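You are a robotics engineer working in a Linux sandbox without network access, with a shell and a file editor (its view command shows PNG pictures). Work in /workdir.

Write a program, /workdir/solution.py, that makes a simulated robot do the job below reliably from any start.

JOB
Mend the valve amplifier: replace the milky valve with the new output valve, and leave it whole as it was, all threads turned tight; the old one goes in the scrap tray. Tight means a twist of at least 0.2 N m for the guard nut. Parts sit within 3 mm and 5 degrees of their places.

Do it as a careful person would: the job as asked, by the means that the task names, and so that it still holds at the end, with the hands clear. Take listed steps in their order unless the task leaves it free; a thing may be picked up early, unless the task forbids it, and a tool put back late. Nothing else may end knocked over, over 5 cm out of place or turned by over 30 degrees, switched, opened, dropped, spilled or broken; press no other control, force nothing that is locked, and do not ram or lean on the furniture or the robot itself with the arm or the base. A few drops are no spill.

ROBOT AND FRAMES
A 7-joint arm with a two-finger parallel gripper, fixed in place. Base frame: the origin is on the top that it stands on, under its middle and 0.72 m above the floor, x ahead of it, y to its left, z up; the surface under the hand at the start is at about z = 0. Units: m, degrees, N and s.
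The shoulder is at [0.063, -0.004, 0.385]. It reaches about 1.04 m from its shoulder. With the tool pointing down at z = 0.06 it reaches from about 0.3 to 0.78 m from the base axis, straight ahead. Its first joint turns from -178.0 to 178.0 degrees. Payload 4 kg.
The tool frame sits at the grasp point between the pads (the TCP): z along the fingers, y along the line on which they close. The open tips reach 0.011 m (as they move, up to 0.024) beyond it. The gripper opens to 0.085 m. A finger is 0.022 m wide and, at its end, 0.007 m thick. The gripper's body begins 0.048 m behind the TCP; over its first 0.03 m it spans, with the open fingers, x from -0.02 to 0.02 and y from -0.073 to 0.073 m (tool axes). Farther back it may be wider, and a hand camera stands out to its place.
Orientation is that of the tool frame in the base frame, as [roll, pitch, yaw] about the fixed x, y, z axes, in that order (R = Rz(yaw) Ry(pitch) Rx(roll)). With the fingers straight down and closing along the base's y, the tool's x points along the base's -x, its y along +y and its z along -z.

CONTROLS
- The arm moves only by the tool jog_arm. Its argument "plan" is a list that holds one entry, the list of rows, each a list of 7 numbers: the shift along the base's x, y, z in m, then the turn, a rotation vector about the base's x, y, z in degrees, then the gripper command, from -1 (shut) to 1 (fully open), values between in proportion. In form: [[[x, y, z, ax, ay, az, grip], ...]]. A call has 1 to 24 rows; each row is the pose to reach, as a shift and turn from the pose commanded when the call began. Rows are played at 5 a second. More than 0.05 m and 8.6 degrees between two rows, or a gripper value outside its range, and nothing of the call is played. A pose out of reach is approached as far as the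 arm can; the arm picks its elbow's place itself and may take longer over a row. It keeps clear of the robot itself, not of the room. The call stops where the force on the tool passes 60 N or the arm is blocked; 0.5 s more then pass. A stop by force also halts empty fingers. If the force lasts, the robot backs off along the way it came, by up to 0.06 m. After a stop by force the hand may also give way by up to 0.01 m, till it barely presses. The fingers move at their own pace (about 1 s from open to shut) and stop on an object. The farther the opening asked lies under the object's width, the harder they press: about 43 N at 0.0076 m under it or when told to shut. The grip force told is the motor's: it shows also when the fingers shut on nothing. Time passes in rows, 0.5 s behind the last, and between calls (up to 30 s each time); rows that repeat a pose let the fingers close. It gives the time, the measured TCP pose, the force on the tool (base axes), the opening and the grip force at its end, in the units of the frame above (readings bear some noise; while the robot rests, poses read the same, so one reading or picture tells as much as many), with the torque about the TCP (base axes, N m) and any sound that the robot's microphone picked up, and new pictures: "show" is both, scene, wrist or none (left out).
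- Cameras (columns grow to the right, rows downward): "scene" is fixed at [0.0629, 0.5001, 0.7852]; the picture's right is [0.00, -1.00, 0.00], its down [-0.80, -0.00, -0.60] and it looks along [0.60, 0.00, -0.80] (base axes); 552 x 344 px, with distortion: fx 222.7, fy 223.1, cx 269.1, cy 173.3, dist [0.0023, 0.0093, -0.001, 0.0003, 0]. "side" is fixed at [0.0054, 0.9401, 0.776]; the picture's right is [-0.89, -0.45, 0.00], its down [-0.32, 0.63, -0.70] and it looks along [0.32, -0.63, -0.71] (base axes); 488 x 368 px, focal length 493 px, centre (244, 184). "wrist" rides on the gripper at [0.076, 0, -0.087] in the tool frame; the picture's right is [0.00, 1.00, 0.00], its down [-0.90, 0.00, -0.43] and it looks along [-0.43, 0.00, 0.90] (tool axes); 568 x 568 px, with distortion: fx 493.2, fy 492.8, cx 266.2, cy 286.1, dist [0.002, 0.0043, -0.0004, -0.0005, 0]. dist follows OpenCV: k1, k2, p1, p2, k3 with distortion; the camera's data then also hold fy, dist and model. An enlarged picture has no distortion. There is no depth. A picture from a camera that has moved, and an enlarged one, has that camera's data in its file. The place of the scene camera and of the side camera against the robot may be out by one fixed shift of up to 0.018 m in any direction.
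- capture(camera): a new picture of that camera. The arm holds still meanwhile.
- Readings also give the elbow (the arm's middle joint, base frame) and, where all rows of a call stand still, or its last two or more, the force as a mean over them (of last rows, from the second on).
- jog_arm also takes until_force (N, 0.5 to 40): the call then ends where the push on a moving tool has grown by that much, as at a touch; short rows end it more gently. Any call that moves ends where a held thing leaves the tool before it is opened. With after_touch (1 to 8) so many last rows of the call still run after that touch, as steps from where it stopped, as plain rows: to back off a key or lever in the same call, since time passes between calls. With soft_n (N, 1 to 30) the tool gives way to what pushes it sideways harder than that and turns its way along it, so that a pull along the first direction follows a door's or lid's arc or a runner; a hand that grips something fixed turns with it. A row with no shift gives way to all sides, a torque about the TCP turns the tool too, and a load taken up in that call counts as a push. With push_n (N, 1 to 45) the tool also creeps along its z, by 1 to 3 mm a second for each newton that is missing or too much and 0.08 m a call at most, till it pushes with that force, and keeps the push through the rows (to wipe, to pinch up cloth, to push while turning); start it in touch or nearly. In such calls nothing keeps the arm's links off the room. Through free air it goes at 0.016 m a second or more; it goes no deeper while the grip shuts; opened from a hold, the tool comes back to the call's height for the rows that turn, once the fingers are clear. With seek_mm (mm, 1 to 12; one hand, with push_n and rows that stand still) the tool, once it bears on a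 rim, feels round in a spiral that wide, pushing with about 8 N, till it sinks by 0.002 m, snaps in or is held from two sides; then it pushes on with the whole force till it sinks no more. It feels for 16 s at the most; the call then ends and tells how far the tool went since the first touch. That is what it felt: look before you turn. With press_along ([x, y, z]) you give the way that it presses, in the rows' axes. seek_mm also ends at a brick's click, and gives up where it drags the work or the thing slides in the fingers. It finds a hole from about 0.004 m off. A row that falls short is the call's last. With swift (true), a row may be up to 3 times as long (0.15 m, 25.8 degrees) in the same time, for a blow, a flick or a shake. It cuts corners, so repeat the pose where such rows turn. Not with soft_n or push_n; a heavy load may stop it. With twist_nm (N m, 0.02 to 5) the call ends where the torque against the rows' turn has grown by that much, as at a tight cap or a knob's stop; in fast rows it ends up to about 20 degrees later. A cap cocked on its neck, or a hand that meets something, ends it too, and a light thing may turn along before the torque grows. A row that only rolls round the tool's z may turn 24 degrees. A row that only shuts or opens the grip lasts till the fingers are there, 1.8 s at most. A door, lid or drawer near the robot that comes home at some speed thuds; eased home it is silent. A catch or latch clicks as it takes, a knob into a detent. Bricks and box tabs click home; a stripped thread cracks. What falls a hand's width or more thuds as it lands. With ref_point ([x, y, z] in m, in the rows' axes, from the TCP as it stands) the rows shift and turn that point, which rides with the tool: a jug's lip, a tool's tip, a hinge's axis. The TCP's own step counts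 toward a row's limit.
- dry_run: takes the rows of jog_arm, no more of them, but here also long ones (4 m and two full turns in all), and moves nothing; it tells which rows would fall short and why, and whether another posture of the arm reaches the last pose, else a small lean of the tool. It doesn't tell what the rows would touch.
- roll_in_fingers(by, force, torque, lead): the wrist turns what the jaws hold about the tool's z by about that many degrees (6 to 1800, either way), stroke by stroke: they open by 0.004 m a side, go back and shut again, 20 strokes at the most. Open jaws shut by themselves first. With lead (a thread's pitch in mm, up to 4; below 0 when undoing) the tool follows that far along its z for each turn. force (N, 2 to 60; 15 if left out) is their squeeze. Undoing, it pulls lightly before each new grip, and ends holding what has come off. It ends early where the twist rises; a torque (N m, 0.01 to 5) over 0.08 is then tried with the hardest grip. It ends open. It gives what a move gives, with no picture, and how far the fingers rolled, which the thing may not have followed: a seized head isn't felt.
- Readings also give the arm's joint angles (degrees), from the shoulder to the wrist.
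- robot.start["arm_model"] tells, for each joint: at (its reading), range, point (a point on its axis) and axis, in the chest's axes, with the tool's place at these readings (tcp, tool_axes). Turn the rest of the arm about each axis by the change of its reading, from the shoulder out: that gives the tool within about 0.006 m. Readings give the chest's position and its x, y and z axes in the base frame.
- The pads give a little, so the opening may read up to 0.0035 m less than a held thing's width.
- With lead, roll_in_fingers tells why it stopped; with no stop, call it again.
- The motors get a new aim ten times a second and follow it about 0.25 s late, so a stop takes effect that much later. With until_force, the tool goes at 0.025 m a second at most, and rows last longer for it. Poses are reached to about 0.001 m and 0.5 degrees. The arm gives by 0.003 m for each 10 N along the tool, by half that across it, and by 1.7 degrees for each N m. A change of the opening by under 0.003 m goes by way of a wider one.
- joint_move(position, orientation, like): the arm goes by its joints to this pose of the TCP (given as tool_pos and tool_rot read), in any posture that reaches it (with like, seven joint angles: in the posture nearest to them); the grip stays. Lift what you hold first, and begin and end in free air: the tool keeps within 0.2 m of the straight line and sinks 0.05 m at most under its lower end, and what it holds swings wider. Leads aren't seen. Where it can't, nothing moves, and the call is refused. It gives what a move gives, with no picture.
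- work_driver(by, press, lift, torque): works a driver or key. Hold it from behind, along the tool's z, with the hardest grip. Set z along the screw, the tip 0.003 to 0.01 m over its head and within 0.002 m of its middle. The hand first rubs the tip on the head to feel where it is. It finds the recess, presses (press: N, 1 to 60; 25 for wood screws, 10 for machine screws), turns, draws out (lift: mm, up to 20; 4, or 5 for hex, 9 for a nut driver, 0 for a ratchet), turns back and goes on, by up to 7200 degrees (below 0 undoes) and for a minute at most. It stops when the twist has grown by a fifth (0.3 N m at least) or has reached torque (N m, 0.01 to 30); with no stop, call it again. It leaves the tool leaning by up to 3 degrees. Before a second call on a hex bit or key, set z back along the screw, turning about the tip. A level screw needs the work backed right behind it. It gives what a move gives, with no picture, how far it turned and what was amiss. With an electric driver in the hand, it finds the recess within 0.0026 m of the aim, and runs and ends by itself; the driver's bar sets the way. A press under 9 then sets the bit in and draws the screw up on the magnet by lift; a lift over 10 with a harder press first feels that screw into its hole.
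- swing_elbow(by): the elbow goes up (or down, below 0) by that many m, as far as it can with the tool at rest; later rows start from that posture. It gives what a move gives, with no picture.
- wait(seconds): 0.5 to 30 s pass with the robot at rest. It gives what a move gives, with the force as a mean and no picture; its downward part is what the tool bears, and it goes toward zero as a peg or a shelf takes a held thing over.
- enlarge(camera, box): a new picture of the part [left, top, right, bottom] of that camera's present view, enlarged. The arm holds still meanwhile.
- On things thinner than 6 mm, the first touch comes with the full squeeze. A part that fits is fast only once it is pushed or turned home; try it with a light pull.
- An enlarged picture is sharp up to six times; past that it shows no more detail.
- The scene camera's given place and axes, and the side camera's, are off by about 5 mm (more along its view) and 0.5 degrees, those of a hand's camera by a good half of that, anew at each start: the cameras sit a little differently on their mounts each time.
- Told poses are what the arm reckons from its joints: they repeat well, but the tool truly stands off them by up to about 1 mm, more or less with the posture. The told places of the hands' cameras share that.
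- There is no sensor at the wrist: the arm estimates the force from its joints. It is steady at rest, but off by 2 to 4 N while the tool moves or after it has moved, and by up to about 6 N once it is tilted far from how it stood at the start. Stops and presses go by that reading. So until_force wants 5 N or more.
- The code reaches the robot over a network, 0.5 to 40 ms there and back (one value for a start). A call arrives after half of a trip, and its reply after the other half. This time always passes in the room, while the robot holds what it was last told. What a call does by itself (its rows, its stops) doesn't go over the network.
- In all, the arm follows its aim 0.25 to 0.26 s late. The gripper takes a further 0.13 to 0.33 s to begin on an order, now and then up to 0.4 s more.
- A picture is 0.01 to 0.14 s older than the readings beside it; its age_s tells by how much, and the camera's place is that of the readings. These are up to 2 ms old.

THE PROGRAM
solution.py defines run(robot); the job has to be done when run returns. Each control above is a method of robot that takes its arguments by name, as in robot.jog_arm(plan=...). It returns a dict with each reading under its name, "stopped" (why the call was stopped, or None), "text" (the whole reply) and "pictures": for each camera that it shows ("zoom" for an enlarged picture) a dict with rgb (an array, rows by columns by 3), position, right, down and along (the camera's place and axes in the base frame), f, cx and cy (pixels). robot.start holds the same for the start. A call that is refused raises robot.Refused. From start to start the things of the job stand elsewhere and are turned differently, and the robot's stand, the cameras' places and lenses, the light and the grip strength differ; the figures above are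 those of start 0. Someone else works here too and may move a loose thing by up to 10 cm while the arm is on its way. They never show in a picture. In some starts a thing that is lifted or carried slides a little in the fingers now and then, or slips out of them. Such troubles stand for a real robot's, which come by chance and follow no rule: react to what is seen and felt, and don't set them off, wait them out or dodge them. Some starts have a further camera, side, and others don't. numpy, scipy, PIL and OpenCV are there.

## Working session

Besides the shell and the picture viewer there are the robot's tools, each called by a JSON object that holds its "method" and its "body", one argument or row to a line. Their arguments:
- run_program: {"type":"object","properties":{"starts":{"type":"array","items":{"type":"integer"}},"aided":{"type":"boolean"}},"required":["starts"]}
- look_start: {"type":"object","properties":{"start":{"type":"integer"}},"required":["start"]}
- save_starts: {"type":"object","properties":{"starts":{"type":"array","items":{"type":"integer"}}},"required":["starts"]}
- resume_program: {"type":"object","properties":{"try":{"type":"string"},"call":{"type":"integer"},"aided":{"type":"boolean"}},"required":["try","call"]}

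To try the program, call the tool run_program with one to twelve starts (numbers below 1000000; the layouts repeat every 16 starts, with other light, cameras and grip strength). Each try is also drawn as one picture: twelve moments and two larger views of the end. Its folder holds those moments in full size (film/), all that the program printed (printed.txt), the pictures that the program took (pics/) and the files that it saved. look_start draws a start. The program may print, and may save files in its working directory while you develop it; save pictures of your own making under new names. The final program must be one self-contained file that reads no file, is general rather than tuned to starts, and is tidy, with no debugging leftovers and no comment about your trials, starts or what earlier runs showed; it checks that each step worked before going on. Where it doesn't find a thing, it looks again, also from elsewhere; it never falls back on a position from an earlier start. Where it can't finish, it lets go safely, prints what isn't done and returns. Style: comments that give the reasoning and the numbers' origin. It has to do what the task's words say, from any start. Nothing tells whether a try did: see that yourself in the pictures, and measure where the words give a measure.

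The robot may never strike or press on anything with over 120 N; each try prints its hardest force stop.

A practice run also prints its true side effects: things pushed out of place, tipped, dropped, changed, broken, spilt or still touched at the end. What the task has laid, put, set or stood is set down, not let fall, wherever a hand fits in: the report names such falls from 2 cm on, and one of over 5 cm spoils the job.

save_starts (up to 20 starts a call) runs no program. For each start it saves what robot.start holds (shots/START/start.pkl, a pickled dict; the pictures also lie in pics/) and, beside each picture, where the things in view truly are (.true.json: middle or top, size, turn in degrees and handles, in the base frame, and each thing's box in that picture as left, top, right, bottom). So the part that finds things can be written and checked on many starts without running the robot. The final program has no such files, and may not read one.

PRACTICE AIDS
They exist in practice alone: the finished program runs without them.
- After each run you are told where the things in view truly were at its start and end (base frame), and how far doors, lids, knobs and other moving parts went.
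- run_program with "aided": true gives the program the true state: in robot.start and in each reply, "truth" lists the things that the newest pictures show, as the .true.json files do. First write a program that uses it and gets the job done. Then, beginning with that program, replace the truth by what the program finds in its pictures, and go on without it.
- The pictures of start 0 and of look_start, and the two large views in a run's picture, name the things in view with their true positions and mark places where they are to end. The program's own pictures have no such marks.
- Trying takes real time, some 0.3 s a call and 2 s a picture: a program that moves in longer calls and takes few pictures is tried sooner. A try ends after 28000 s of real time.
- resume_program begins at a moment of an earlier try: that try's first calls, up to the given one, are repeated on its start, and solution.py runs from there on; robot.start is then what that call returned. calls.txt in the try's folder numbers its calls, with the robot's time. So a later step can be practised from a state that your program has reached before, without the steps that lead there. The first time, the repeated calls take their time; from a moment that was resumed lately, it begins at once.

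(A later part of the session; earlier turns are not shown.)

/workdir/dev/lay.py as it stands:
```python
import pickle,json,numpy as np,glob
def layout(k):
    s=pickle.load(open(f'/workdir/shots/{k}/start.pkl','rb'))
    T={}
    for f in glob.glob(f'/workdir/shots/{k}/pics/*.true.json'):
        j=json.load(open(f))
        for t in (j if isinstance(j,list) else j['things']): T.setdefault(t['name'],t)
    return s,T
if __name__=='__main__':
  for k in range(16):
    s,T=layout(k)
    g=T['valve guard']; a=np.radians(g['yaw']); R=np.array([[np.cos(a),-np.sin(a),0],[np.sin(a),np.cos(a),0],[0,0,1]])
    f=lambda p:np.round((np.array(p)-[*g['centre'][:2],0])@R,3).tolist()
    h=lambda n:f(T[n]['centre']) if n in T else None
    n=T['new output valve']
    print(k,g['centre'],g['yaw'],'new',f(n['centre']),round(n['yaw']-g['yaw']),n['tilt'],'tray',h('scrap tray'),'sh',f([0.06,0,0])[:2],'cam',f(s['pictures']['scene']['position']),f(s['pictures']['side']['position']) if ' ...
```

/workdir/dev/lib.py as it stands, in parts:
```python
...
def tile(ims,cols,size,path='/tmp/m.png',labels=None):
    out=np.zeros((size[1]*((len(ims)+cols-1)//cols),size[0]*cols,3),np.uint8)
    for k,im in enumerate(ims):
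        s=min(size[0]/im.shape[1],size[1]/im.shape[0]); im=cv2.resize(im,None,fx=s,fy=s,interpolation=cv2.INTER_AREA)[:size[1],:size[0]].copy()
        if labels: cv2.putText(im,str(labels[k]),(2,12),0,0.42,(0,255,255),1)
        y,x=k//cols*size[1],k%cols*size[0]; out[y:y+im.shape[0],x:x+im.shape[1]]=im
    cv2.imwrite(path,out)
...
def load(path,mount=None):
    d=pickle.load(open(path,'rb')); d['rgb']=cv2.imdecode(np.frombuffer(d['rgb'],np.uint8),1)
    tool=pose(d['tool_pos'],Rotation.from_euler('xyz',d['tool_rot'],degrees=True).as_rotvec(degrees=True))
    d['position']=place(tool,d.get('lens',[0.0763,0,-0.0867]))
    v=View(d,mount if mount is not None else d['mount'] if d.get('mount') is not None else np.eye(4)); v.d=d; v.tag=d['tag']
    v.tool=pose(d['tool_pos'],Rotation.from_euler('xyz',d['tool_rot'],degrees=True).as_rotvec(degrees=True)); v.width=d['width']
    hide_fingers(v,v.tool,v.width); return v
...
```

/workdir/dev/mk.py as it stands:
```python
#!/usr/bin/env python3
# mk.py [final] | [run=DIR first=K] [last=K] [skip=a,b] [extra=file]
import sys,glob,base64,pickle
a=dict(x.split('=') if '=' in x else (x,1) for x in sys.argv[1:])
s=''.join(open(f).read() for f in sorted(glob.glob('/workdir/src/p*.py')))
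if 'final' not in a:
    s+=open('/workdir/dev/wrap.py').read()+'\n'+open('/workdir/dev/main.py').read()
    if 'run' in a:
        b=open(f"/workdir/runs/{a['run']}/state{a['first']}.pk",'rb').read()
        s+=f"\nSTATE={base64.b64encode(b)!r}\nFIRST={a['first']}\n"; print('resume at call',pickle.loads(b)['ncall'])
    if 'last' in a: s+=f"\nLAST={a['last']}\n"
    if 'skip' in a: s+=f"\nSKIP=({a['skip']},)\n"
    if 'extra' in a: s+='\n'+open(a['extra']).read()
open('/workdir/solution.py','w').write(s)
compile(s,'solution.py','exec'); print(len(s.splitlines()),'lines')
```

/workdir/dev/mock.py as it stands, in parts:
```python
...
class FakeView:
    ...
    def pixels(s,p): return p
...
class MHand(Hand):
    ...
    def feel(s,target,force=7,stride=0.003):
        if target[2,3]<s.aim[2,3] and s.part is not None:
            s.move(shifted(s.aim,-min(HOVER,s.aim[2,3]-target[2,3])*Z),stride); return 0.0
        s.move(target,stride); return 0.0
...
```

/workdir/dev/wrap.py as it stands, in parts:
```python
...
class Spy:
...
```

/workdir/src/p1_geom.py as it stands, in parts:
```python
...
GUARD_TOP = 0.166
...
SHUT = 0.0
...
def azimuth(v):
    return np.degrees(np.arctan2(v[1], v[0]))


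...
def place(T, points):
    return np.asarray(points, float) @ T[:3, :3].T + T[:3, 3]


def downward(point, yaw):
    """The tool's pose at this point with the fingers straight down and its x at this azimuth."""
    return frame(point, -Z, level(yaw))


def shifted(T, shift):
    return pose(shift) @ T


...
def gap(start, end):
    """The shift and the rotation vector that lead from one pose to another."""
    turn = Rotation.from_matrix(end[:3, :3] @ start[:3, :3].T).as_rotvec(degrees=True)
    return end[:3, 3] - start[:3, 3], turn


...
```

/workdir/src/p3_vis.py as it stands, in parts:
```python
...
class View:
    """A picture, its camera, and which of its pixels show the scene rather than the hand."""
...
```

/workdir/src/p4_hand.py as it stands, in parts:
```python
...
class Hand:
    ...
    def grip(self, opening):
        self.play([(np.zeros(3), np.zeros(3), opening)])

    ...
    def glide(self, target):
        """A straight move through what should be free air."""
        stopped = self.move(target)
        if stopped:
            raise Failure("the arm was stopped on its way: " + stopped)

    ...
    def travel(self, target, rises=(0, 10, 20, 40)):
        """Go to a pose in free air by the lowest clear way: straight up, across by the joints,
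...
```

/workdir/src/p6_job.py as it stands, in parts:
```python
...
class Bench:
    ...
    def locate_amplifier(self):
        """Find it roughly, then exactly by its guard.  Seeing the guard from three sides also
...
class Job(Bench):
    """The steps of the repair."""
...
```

View /tmp/m.png

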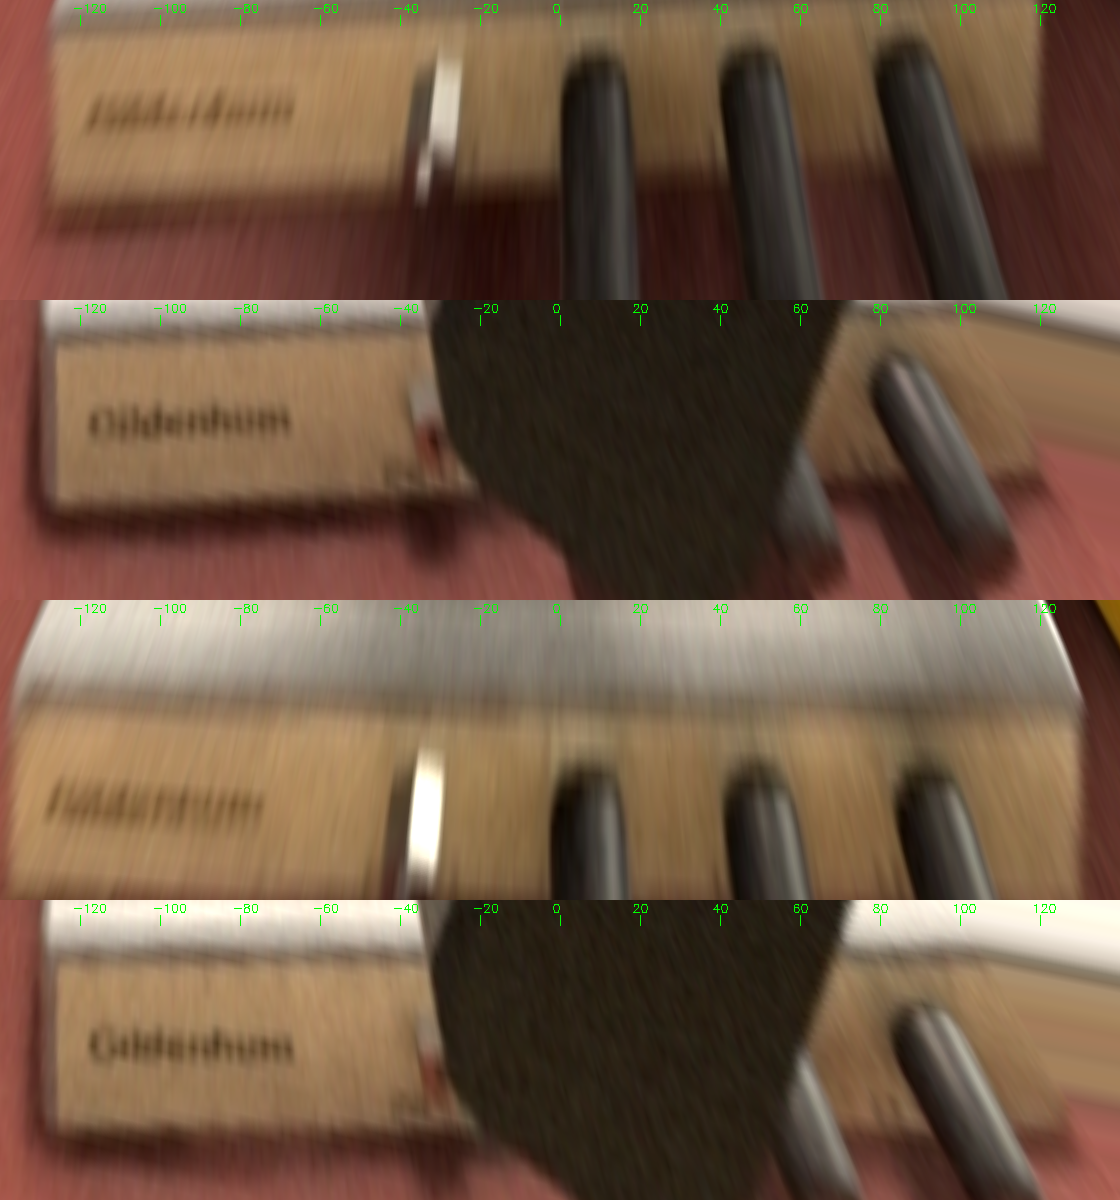

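```bash
cd /workdir && cat > dev/e33.py <<'E'
# practice only: feel how wide the hand's body is, by lowering it past the guard's end
def run(robot):
    r=Spy(robot); r.note=lambda *a:print('#',*a,file=r.log,flush=True)
    job=Job(r); hand=r.hand=job.hand; r.mount=lambda:hand.mount
    job.locate_amplifier(); hand.grip(SHUT)
    away=azimuth(-job.amp[:3,0])
    for off in (0,25,-25,50):
        out=[]
        for d in (0.062,0.056,0.052,0.048,0.044,0.040):
            p=place(job.amp,(-0.124-d,0,0.12)); T=downward(p,away+off)
            if not out: hand.travel(shifted(T,0.12*Z))
            hand.glide(T)
            short=hand.feel(shifted(T,-0.068*Z),force=5,stride=0.003)
            tilt=np.linalg.norm(gap(hand.tool,T)[1])
            out.append('d%.0f z%.0f t%.1f'%(d*1000,(GUARD_TOP-hand.tool[2,3])*1000,tilt))
            hand.glide(T)
            if short>0.045: break
        hand.glide(shifted(T,0.12*Z)); print(off,out)
    T=downward(np.array([0.33,0.6,0.45]),0); hand.travel(T)
    for k,yaw in enumerate((0,90)):
        hand.travel(downward(np.array([0.33,0.6,0.4]),yaw))
        v=View(robot.start['pictures']['scene']); px=v.pixels(np.array([0.33,0.6,0.49]))
        p=robot.enlarge(camera='scene',box=[int(max(px[0]-90,0)),int(max(px[1]-90,0)),int(px[0]+90),int(px[1]+90)])['pictures']['zoom']
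        _pk.dump((p,hand.tool),open('hand%d.pk'%k,'wb'))
E
python3 dev/mk.py extra=dev/e33.py
cat > /tmp/a.py <<'E'
exec(open('/workdir/dev/lib.py').read())
fs=['022_start8/v214','022_start3/v153','022_start10/v336']+[f[len('/workdir/runs/'):-4] for f in sorted(glob.glob('/workdir/runs/022_start0/v*.pkl'))[-3:]]
ims=[np.clip(load('/workdir/runs/%s.pkl'%n).rgb[...,::-1]*1.6,0,255).astype(np.uint8) for n in fs]
tile(ims,3,(400,400),labels=fs)
E
python3 /tmp/a.py; grep -E '^# (spot|sight|>)' runs/022_start0/log.txt | tail -22 | cut -c1-100
```

```text
1928 lines
# spot first nut 0.49 272 true-est [-89.78 -18.7   94.  ] tilt 0
# spot first nut 0.66 1509 true-est [-25.78 -95.37 150.  ] tilt 0
# spot first nut 0.57 121 true-est [177.33 -12.7  163.5 ] tilt 0
# spot first nut 0.00 0 true-est [290.  495.  176.5] tilt 0
# spot first nut 0.00 37 true-est [290.  495.  176.5] tilt 0
# spot first nut 0.57 2091 true-est [177.33 -12.7  163.5 ] tilt 0
# spot first nut 0.00 121 true-est [290.  495.  176.5] tilt 0
# spot first nut 0.59 2263 true-est [255.44 142.09 163.5 ] tilt 0
# spot first nut 0.63 121 true-est [171.78 242.21 163.5 ] tilt 0
# spot first nut 0.00 0 true-est [290.  495.  176.5] tilt 0
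# spot first nut 0.49 88 true-est [  7.33 202.21  94.  ] tilt 0
# spot first nut 0.63 1731 true-est [172.22 241.77 163.5 ] tilt 0
# spot first nut 0.00 68 true-est [290.  495.  176.5] tilt 0
# spot first nut 0.48 11 true-est [-30.   212.88  94.  ] tilt 0
# spot first nut 0.00 0 true-est [290.  495.  176.5] tilt 0
# spot first nut 0.67 246 true-est [ -1.78 166.66  -7.  ] tilt 0
# spot first nut 0.61 217 true-est [ 46.67 202.66  94.  ] tilt 0
# spot first nut 0.68 1309 true-est [-27.11 342.44 146.  ] tilt 0
# spot first nut 0.63 121 true-est [-249.67   93.64  163.5 ] tilt 0
# spot first nut 0.88 2232 true-est [-416.33   29.42  159.  ] tilt 0
# > approach first nut
# > nudge first nut
```

View /tmp/m.png

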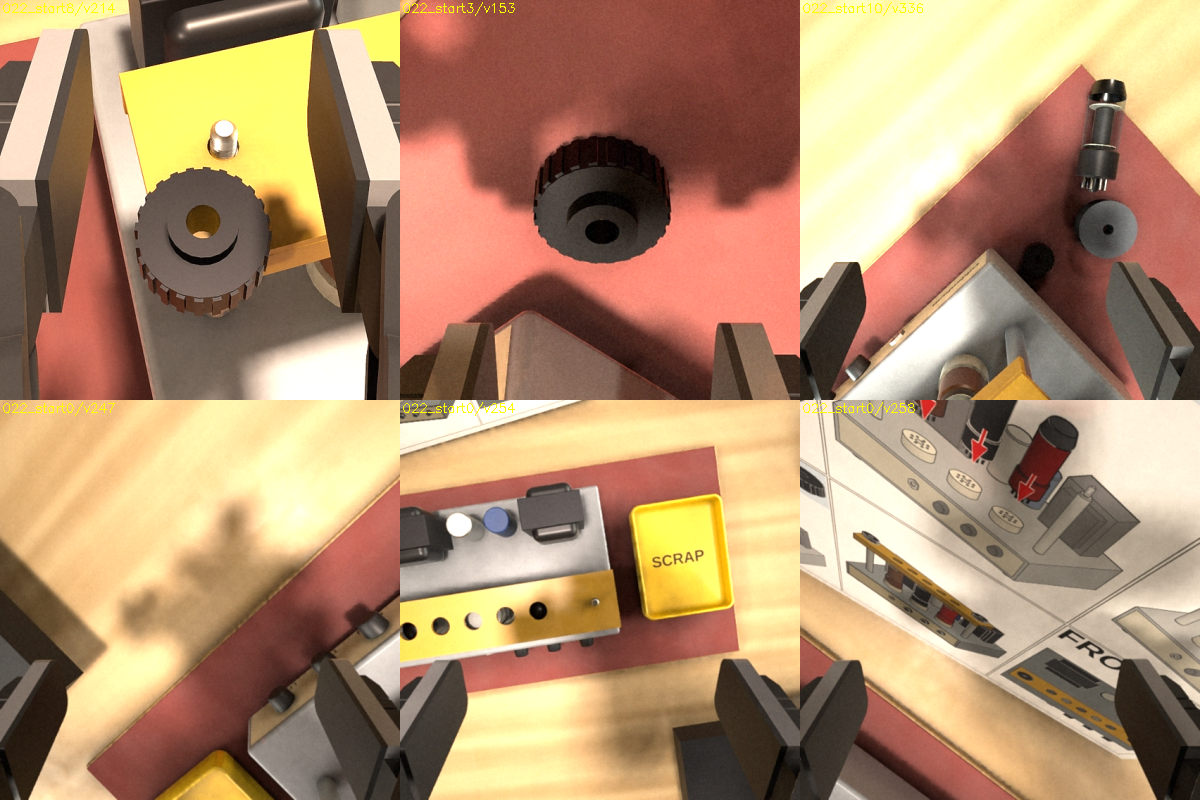

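{"method": "run_program", "body": {
  "starts": [0],
  "aided": true
}}

```text
start 0: the program crashed; ended at 208 s after 112 calls; force stops 0; side effects: none; picture: runs/023_start0/film.png
truly, at the start (base frame, m): valve guard middle [0.29, 0.39, 0.158], turned -90.0 degrees; rectifier valve middle [0.29, 0.446, 0.111], turned -90.0 degrees; new output valve middle [0.381, 0.635, 0.025], turned 28.0 degrees; red driver valve middle [0.29, 0.334, 0.111], turned -90.0 degrees; guard nut middle [0.29, 0.495, 0.172], turned -90.0 degrees; guard nut middle [0.29, 0.285, 0.172], turned -90.0 degrees; milky valve middle [0.29, 0.39, 0.111], turned -90.0 degrees; scrap tray inside top [0.315, 0.168, 0.013], turned -90.0 degrees; boom microphone middle [0.58, 0.08, 0.287], turned 90.0 degrees; valve amplifier middle [0.319, 0.39, 0.092], turned -90.0 degrees; amplifier leaflet middle [0.599, 0.465, 0.133], turned -82.0 degrees; red work board middle [0.315, 0.39, 0.013], turned -90.0 degrees; scrap tray middle [0.315, 0.168, 0.023], turned -90.0 degrees
truly, at the end (base frame, m): valve guard middle [0.29, 0.39, 0.158], turned -90.0 degrees; rectifier valve middle [0.29, 0.446, 0.111], turned -90.0 degrees; new output valve middle [0.354, 0.619, 0.025], turned -145.0 degrees; red driver valve middle [0.29, 0.334, 0.111], turned -90.0 degrees; guard nut middle [0.29, 0.495, 0.172], turned -90.0 degrees; guard nut middle [0.29, 0.285, 0.172], turned -90.0 degrees; milky valve middle [0.29, 0.39, 0.111], turned -90.0 degrees; scrap tray inside top [0.315, 0.168, 0.013], turned -90.0 degrees; valve amplifier middle [0.319, 0.39, 0.092], turned -90.0 degrees; red work board middle [0.315, 0.39, 0.013], turned -90.0 degrees; amplifier leaflet middle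 [0.599, 0.465, 0.133], turned -82.0 degrees; scrap tray middle [0.315, 0.168, 0.023], turned -90.0 degrees
0 ['d62 z115 t0.3', 'd56 z114 t0.3', 'd52 z83 t0.2', 'd48 z83 t0.2', 'd44 z70 t0.2', 'd40 z70 t0.2']
25 ['d62 z115 t0.2', 'd56 z114 t0.2', 'd52 z83 t0.2', 'd48 z83 t0.2', 'd44 z70 t0.2', 'd40 z70 t0.2']
-25 ['d62 z114 t0.3', 'd56 z114 t0.3', 'd52 z83 t0.2', 'd48 z83 t0.2', 'd44 z70 t0.3', 'd40 z70 t0.2']
50 ['d62 z114 t0.2', 'd56 z114 t0.2', 'd52 z114 t0.2', 'd48 z114 t0.2', 'd44 z47 t0.4']
Traceback (most recent call last):
  File "solution.py", line 1923, in run
    T=downward(np.array([0.33,0.6,0.45]),0); hand.travel(T)
                                             ~~~~~~~~~~~^^^
  File "solution.py", line 918, in travel
    raise Failure("the place is out of the arm's reach")
<run_path>.Failure: the place is out of the arm's reach
```

```bash
cd /workdir; wc -l src/*; cat src/p1_geom.py src/p2_kin.py
```

```text
  157 src/p1_geom.py
  179 src/p2_kin.py
  357 src/p3_vis.py
  290 src/p4_hand.py
  195 src/p5_parts.py
  629 src/p6_job.py
 1807 total
"""Mends the valve amplifier: nuts and guard off, valves swapped, guard and nuts back on.

Lengths are in metres and angles in degrees.  A pose is a 4 x 4 matrix.  The amplifier's frame
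has its origin on the table under the middle of the guard, x along the guard toward the scrap
tray, y toward the transformers and z up.  Sizes of things are measured from pictures.
"""
from contextlib import suppress
from copy import copy
from functools import partial
from itertools import product

import cv2
import numpy as np
from scipy.ndimage import gaussian_filter1d
from scipy.spatial.transform import Rotation

X, Y, Z = np.eye(3)

# The amplifier and what stands by it, in its own frame.
BOARD_TOP = 0.009
CHASSIS_TOP = 0.065
GUARD_TOP = 0.166
GUARD_HALF = np.array([0.124, 0.025])
GUARD_DEPTH = 0.015
VENTS_X = 0.028 * np.arange(-2, 3)
VENT_RADIUS = 0.0075
STUDS_X = (0.105, -0.105)
STUD_TOP = 0.174
SOCKETS_X = (0.0, 0.056, -0.056)
TRAY_AT = np.array([0.222, 0.025])
TRAY_HALF = np.array([0.05, 0.065])
TRAY_FLOOR = 0.013
TRAY_RIM = 0.037
STAND_AT = np.array([-0.215, 0.0])

# A nut's frame lies in the middle of its top face.
NUT_RADIUS = 0.0132
NUT_HEIGHT = 0.013
NUT_HEAD = 0.009    # the knurled part; the collar lies under it
COLLAR_RADIUS = 0.007
NUT_PITCH = 0.001
NUT_TURNS = 6       # the stud stands 8 mm proud, and its first 2 mm carry no thread

# A valve's frame lies at the tip of its spigot, with z toward the dome.
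VALVE_LENGTH = 0.089
BASE_SPAN = (0.012, 0.034)
BASE_RADIUS = 0.0162
GLASS_RADIUS = 0.0146
GLASS_MIDDLE = 0.056
VALVE_SEAT = 0.066

# The gripper.
FULL_OPENING = 0.0852
SHUT = 0.0
PAD_HALF = 0.011
HOVER = 0.04    # the last and the first stretch of a way are straight down and up, and slow
STROKE = 180    # a nut is turned this far at a time, to keep the elbow in
RUN_UP = 0.03   # the fingers come down this far behind a part that they are to push
LEAST_BEND = 20  # with the elbow straighter than this, the arm moves jerkily
SLIP = "left the tool"  # how the robot tells that a thing has slipped

# What a loose part may lie on.
FLOORS = ("table", "board", "tray")
SHELVES = ("guard", "chassis")


class Failure(Exception):
    """A step cannot be finished."""


class Lost(Exception):
    """A thing has slipped out of the fingers, or was not caught by them."""


# ---------------------------------------------------------------- geometry

def unit(v):
    return np.asarray(v, float) / np.linalg.norm(v)


def level(angle):
    """The level direction at this azimuth."""
    return np.array([np.cos(np.radians(angle)), np.sin(np.radians(angle)), 0.0])


def azimuth(v):
    return np.degrees(np.arctan2(v[1], v[0]))


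def pose(shift=(0, 0, 0), turn=(0, 0, 0)):
    """The pose with this shift and this rotation vector."""
    T = np.eye(4)
    T[:3, :3] = cv2.Rodrigues(np.radians(np.asarray(turn, float)))[0]
    T[:3, 3] = shift
    return T


def frame(origin, z, x):
    """The pose with this z axis, and with its x axis as near to x as can be."""
    z = unit(z)
    x = unit(x - z * np.dot(x, z))
    T = np.eye(4)
    T[:3] = np.column_stack([x, np.cross(z, x), z, origin])
    return T


def inverse(T):
    return np.linalg.inv(T)


def place(T, points):
    return np.asarray(points, float) @ T[:3, :3].T + T[:3, 3]


def downward(point, yaw):
    """The tool's pose at this point with the fingers straight down and its x at this azimuth."""
    return frame(point, -Z, level(yaw))


def shifted(T, shift):
    return pose(shift) @ T


def turned(T, turn):
    """T turned about its own origin by a rotation vector in the outer axes."""
    return pose(T[:3, 3], turn) @ pose(-T[:3, 3]) @ T


def gap(start, end):
    """The shift and the rotation vector that lead from one pose to another."""
    turn = Rotation.from_matrix(end[:3, :3] @ start[:3, :3].T).as_rotvec(degrees=True)
    return end[:3, 3] - start[:3, 3], turn


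def span(low, high, step):
    return np.linspace(low, high, max(2, int(np.ceil(abs(high - low) / step)) + 1))


def box_skin(xs, ys, zs, step):
    """Points on the faces of a box."""
    grid = np.stack(np.meshgrid(*[span(*r, step) for r in (xs, ys, zs)], indexing="ij"), -1)
    outer = np.ones(grid.shape[:3], bool)
    outer[1:-1, 1:-1, 1:-1] = False
    return grid[outer]


def ring(count):
    a = np.arange(count) * 2 * np.pi / count
    return np.column_stack([np.cos(a), np.sin(a), 0 * a])


def tube_skin(radius, zs, step):
    """Points on the wall of a cylinder about the z axis."""
    around = radius * ring(max(6, int(2 * np.pi * radius / step)))
    return np.vstack([around + z * Z for z in span(*zs, step)])


# ---------------------------------------------------------------- the arm's joints

class Chain:
    """Forward and inverse kinematics from the arm model that the robot tells."""

    def __init__(self, start):
        model = start["arm_model"]
        axes = np.array(start["chest axes"])
        chest = frame(start["chest position"], axes[2], axes[0])
        self.at = np.array(model["at"])
        self.limits = np.array(model["range"])
        self.points = place(chest, model["point"])
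        self.axes = np.array(model["axis"]) @ chest[:3, :3].T
        tool_axes = np.array(model["tool_axes"])
        self.tool = chest @ frame(model["tcp"], tool_axes[2], tool_axes[0])
        self.wrist_in_tool = place(inverse(self.tool), self.points[5])
        self.reach = np.linalg.norm(np.diff(self.points[[1, 3, 5]], axis=0), axis=1).sum()

    def forward(self, q):
        """The tool's pose, and a point on each joint's axis with that axis."""
        T, points, axes = np.eye(4), [], []
        for point, axis, angle in zip(self.points, self.axes, q - self.at):
            points.append(place(T, point))
            axes.append(T[:3, :3] @ axis)
            step = pose(turn=axis * angle)
            step[:3, 3] = point - step[:3, :3] @ point
            T = T @ step
        return T @ self.tool, np.array(points), np.array(axes)

    def postures(self, tool, swing):
        """Elbow-up joint angles for this tool pose, with the third joint at `swing`."""
        wrist = place(tool, self.wrist_in_tool)
        if np.linalg.norm(wrist - self.points[1]) > self.reach:
            return []
        q = np.array([azimuth(wrist - self.points[0]), 30, swing, 90, 0, 0, 0.0])
        for _ in range(25):  # joints 1, 2 and 4 place the wrist ...
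            now, points, axes = self.forward(q)
            miss = wrist - points[5]
            if np.linalg.norm(miss) < 1e-4:
                break
            jacobian = np.cross(axes, points[5] - points)[[0, 1, 3]].T
            step = np.degrees(np.linalg.lstsq(jacobian, miss, rcond=1e-3)[0])
            q[[0, 1, 3]] += step / max(1, np.abs(step).max() / 25)
        else:
            return []
        # ... and the last three, whose axes meet there, turn the tool.
        basis = frame(wrist, axes[4], np.cross(axes[5], axes[4]))[:3, :3]
        M = basis.T @ tool[:3, :3] @ now[:3, :3].T @ basis
        found = []
        for side in (1, -1):
            q[4] = azimuth(side * M[:, 2])
            q[5] = side * np.degrees(np.arccos(np.clip(M[2, 2], -1, 1)))
            q[6] = azimuth(side * M[2] * [-1, 1, 0]) * np.sign(axes[4] @ axes[6])
            if self.slack(q) > 0:
                found.append(q.copy())
        return found

    def follow(self, q, tool):
        """The posture that a straight move from q to a tool pose ends in, or None."""
        for _ in range(40):
            now, points, axes = self.forward(q)
            shift, turn = gap(now, tool)
            miss = np.concatenate([shift, np.radians(turn)])
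            if np.linalg.norm(miss) < 1e-3:
                return q if self.slack(q) > -6 else None
            jacobian = np.hstack([np.cross(axes, now[:3, 3] - points), axes]).T
            step = np.degrees(np.linalg.lstsq(jacobian, miss, rcond=1e-3)[0])
            q = q + step / max(1, np.abs(step).max() / 8)
        return None

    @staticmethod
    def raised(q, angle):
        """The posture with the upper arm nearer to upright by this angle."""
        return q - np.clip(q[1], -angle, angle) * np.eye(7)[1]

    def slack(self, q):
        """How far the joints stand inside their ranges, less 6 degrees kept for small moves."""
        return min((q - self.limits[:, 0]).min(), (self.limits[:, 1] - q).min()) - 6

    def strain(self, q):
        """Low for a posture with the elbow up and no joint near its end or stretched out."""
        return (abs(q[2]) + 0.3 * abs(q[4]) + 0.1 * abs(q[6]) + 4 * max(0, 20 - self.slack(q))
                + 4 * max(0, 35 - q[3]) + 2 * max(0, 25 - abs(q[5])) + 30 * (q[5] < 0))


# ---------------------------------------------------------------- what is in the way

def fingertip(opening):
    """How far the tips reach beyond the TCP: they move on an arc as the fingers shut."""
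    return np.interp(opening, [0.035, 0.06, FULL_OPENING], [0.024, 0.020, 0.011])


def leaning(corner, yaw, lean):
    """The tool's pose with the pads' lowest corner at a point.  It leans from straight down,
    with its x at this azimuth, about the closing line; above 0 the camera goes up."""
    return (downward(corner, yaw) @ pose(turn=lean * Y)
            @ pose((np.copysign(PAD_HALF, lean), 0, -fingertip(2 * NUT_RADIUS))))


def hand_skin(opening):
    """Points on the gripper, its cameras and the wrist, in the tool frame."""
    tip, pad = fingertip(opening), opening / 2
    knee, knuckle = np.array([0, pad + 0.032, tip - 0.046]), np.array([0, 0.071, -0.08])
    finger = np.vstack([
        box_skin((-PAD_HALF, PAD_HALF), (pad, pad + 0.0075), (tip - 0.037, tip), 0.004),
        box_skin((-0.008, 0.008), (pad + 0.014, pad + 0.0145), (tip - 0.042, tip - 0.007), 0.005),
        box_skin((-0.0195, 0.0195), (pad, pad + 0.014), (-0.06, tip - 0.04), 0.008),
        *[knee + (knuckle - knee) * t + x * X
          for t in span(0, 1, 0.1) for x in (-0.014, -0.005, 0.005, 0.014)],
        box_skin((-0.014, 0.014), (0.05, 0.071), (-0.1, -0.08), 0.01)])
    return np.vstack([
        finger, finger * [1, -1, 1],
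        box_skin((-0.02, 0.02), (-0.03, 0.03), (-0.06, -0.048), 0.008),
        tube_skin(0.043, (-0.125, -0.068), 0.012),
        tube_skin(0.05, (-0.36, -0.135), 0.02),
        box_skin((0.04, 0.098), (-0.022, 0.022), (-0.12, -0.07), 0.01),
        box_skin((0.04, 0.088), (-0.05, 0.05), (-0.2, -0.135), 0.015)])


class Solid:
    """A box, or with a radius a cylinder along z, given in the frame T."""

    def __init__(self, T, xs, ys, zs, radius=0.0):
        limits = np.array([xs, ys, zs], float)
        self.middle = T @ pose(limits.mean(1))
        self.into = inverse(self.middle)
        self.half = np.abs(limits[:, 1] - limits[:, 0]) / 2
        self.radius = radius
        self.top = self.middle[2, 3] + self.half[2]

    @classmethod
    def cylinder(cls, T, x, y, radius, zs):
        return cls(T, (x, x), (y, y), zs, radius)

    def distances(self, points):
        out = np.abs(place(self.into, points)) - self.half
        beside = np.hypot(*np.maximum(out[:, :2], 0).T) + np.minimum(out[:, :2].max(1), 0)
        out = np.column_stack([beside - self.radius, out[:, 2]])
        return np.hypot(*np.maximum(out, 0).T) + np.minimum(out.max(1), 0)

    def corners(self):
        box = box_skin(*np.outer(self.half, [-1, 1]), 10)
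        return place(self.middle, (box[:, None] + self.radius * ring(16)).reshape(-1, 3))


def robot_solids(cameras):
    """The table, and what belongs to the robot, by name."""
    base = np.eye(4)
    return {"table": Solid(base, (-2, 2), (-2, 2), (-1, 0)),
            "robot's plate": Solid(base, (-0.09, 0.135), (-0.145, 0.215), (0, 0.1)),
            "mast": Solid.cylinder(base, -0.05, 0.155, 0.028, (0, 1.5)),
            **{("camera", k): Solid(pose(position), *[(-0.03, 0.03)] * 3)
               for k, position in enumerate(cameras)}}


def bench_solids(amp):
    """The amplifier and what stands about it, by name."""
    return {
        "board": Solid(amp, (-0.29, 0.29), (-0.11, 0.16), (-1, BOARD_TOP)),
        "chassis": Solid(amp, (-0.131, 0.131), (-0.051, 0.121), (0, CHASSIS_TOP)),
        "knobs": Solid(amp, (-0.045, 0.102), (-0.067, 0), (0.028, 0.058)),
        "transformers": Solid(amp, (-0.118, 0.113), (0.056, 0.12), (0, 0.129)),
        "stand": Solid.cylinder(amp, *STAND_AT, 0.0245, (0, 0.0255)),
        "leaflet": Solid(amp @ pose((0, 0.17, 0), (-45, 0, 0)), (-0.33, 0.3), (0, 0.2), (0, 0.4)),
        "microphone": Solid(amp, (0.25, 0.37), (0.23, 0.6), (0.2, 0.42)),
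        "cloths": Solid(amp, (0.4, 0.7), (0.0, 0.4), (0, 0.09)),
        **{("post", x): Solid.cylinder(amp, x, 0, 0.0065, (0, STUD_TOP)) for x in STUDS_X},
        **{("valve", x): Solid.cylinder(amp, x, 0, BASE_RADIUS, (0, VALVE_SEAT + VALVE_LENGTH))
           for x in SOCKETS_X}}


def tray_solids(tray):
    """The floor and the four walls of a tray whose frame lies on the table under its middle."""
    (x, y), wall, zs = TRAY_HALF, 0.005, (0, TRAY_RIM)
    return {"tray": Solid(tray, (-x, x), (-y, y), (-1, TRAY_FLOOR)),
            **{("rim x", s): Solid(tray, (s * x, s * (x + wall)), (-y, y), zs) for s in (1, -1)},
            **{("rim y", s): Solid(tray, (-x, x), (s * y, s * (y + wall)), zs) for s in (1, -1)}}
```

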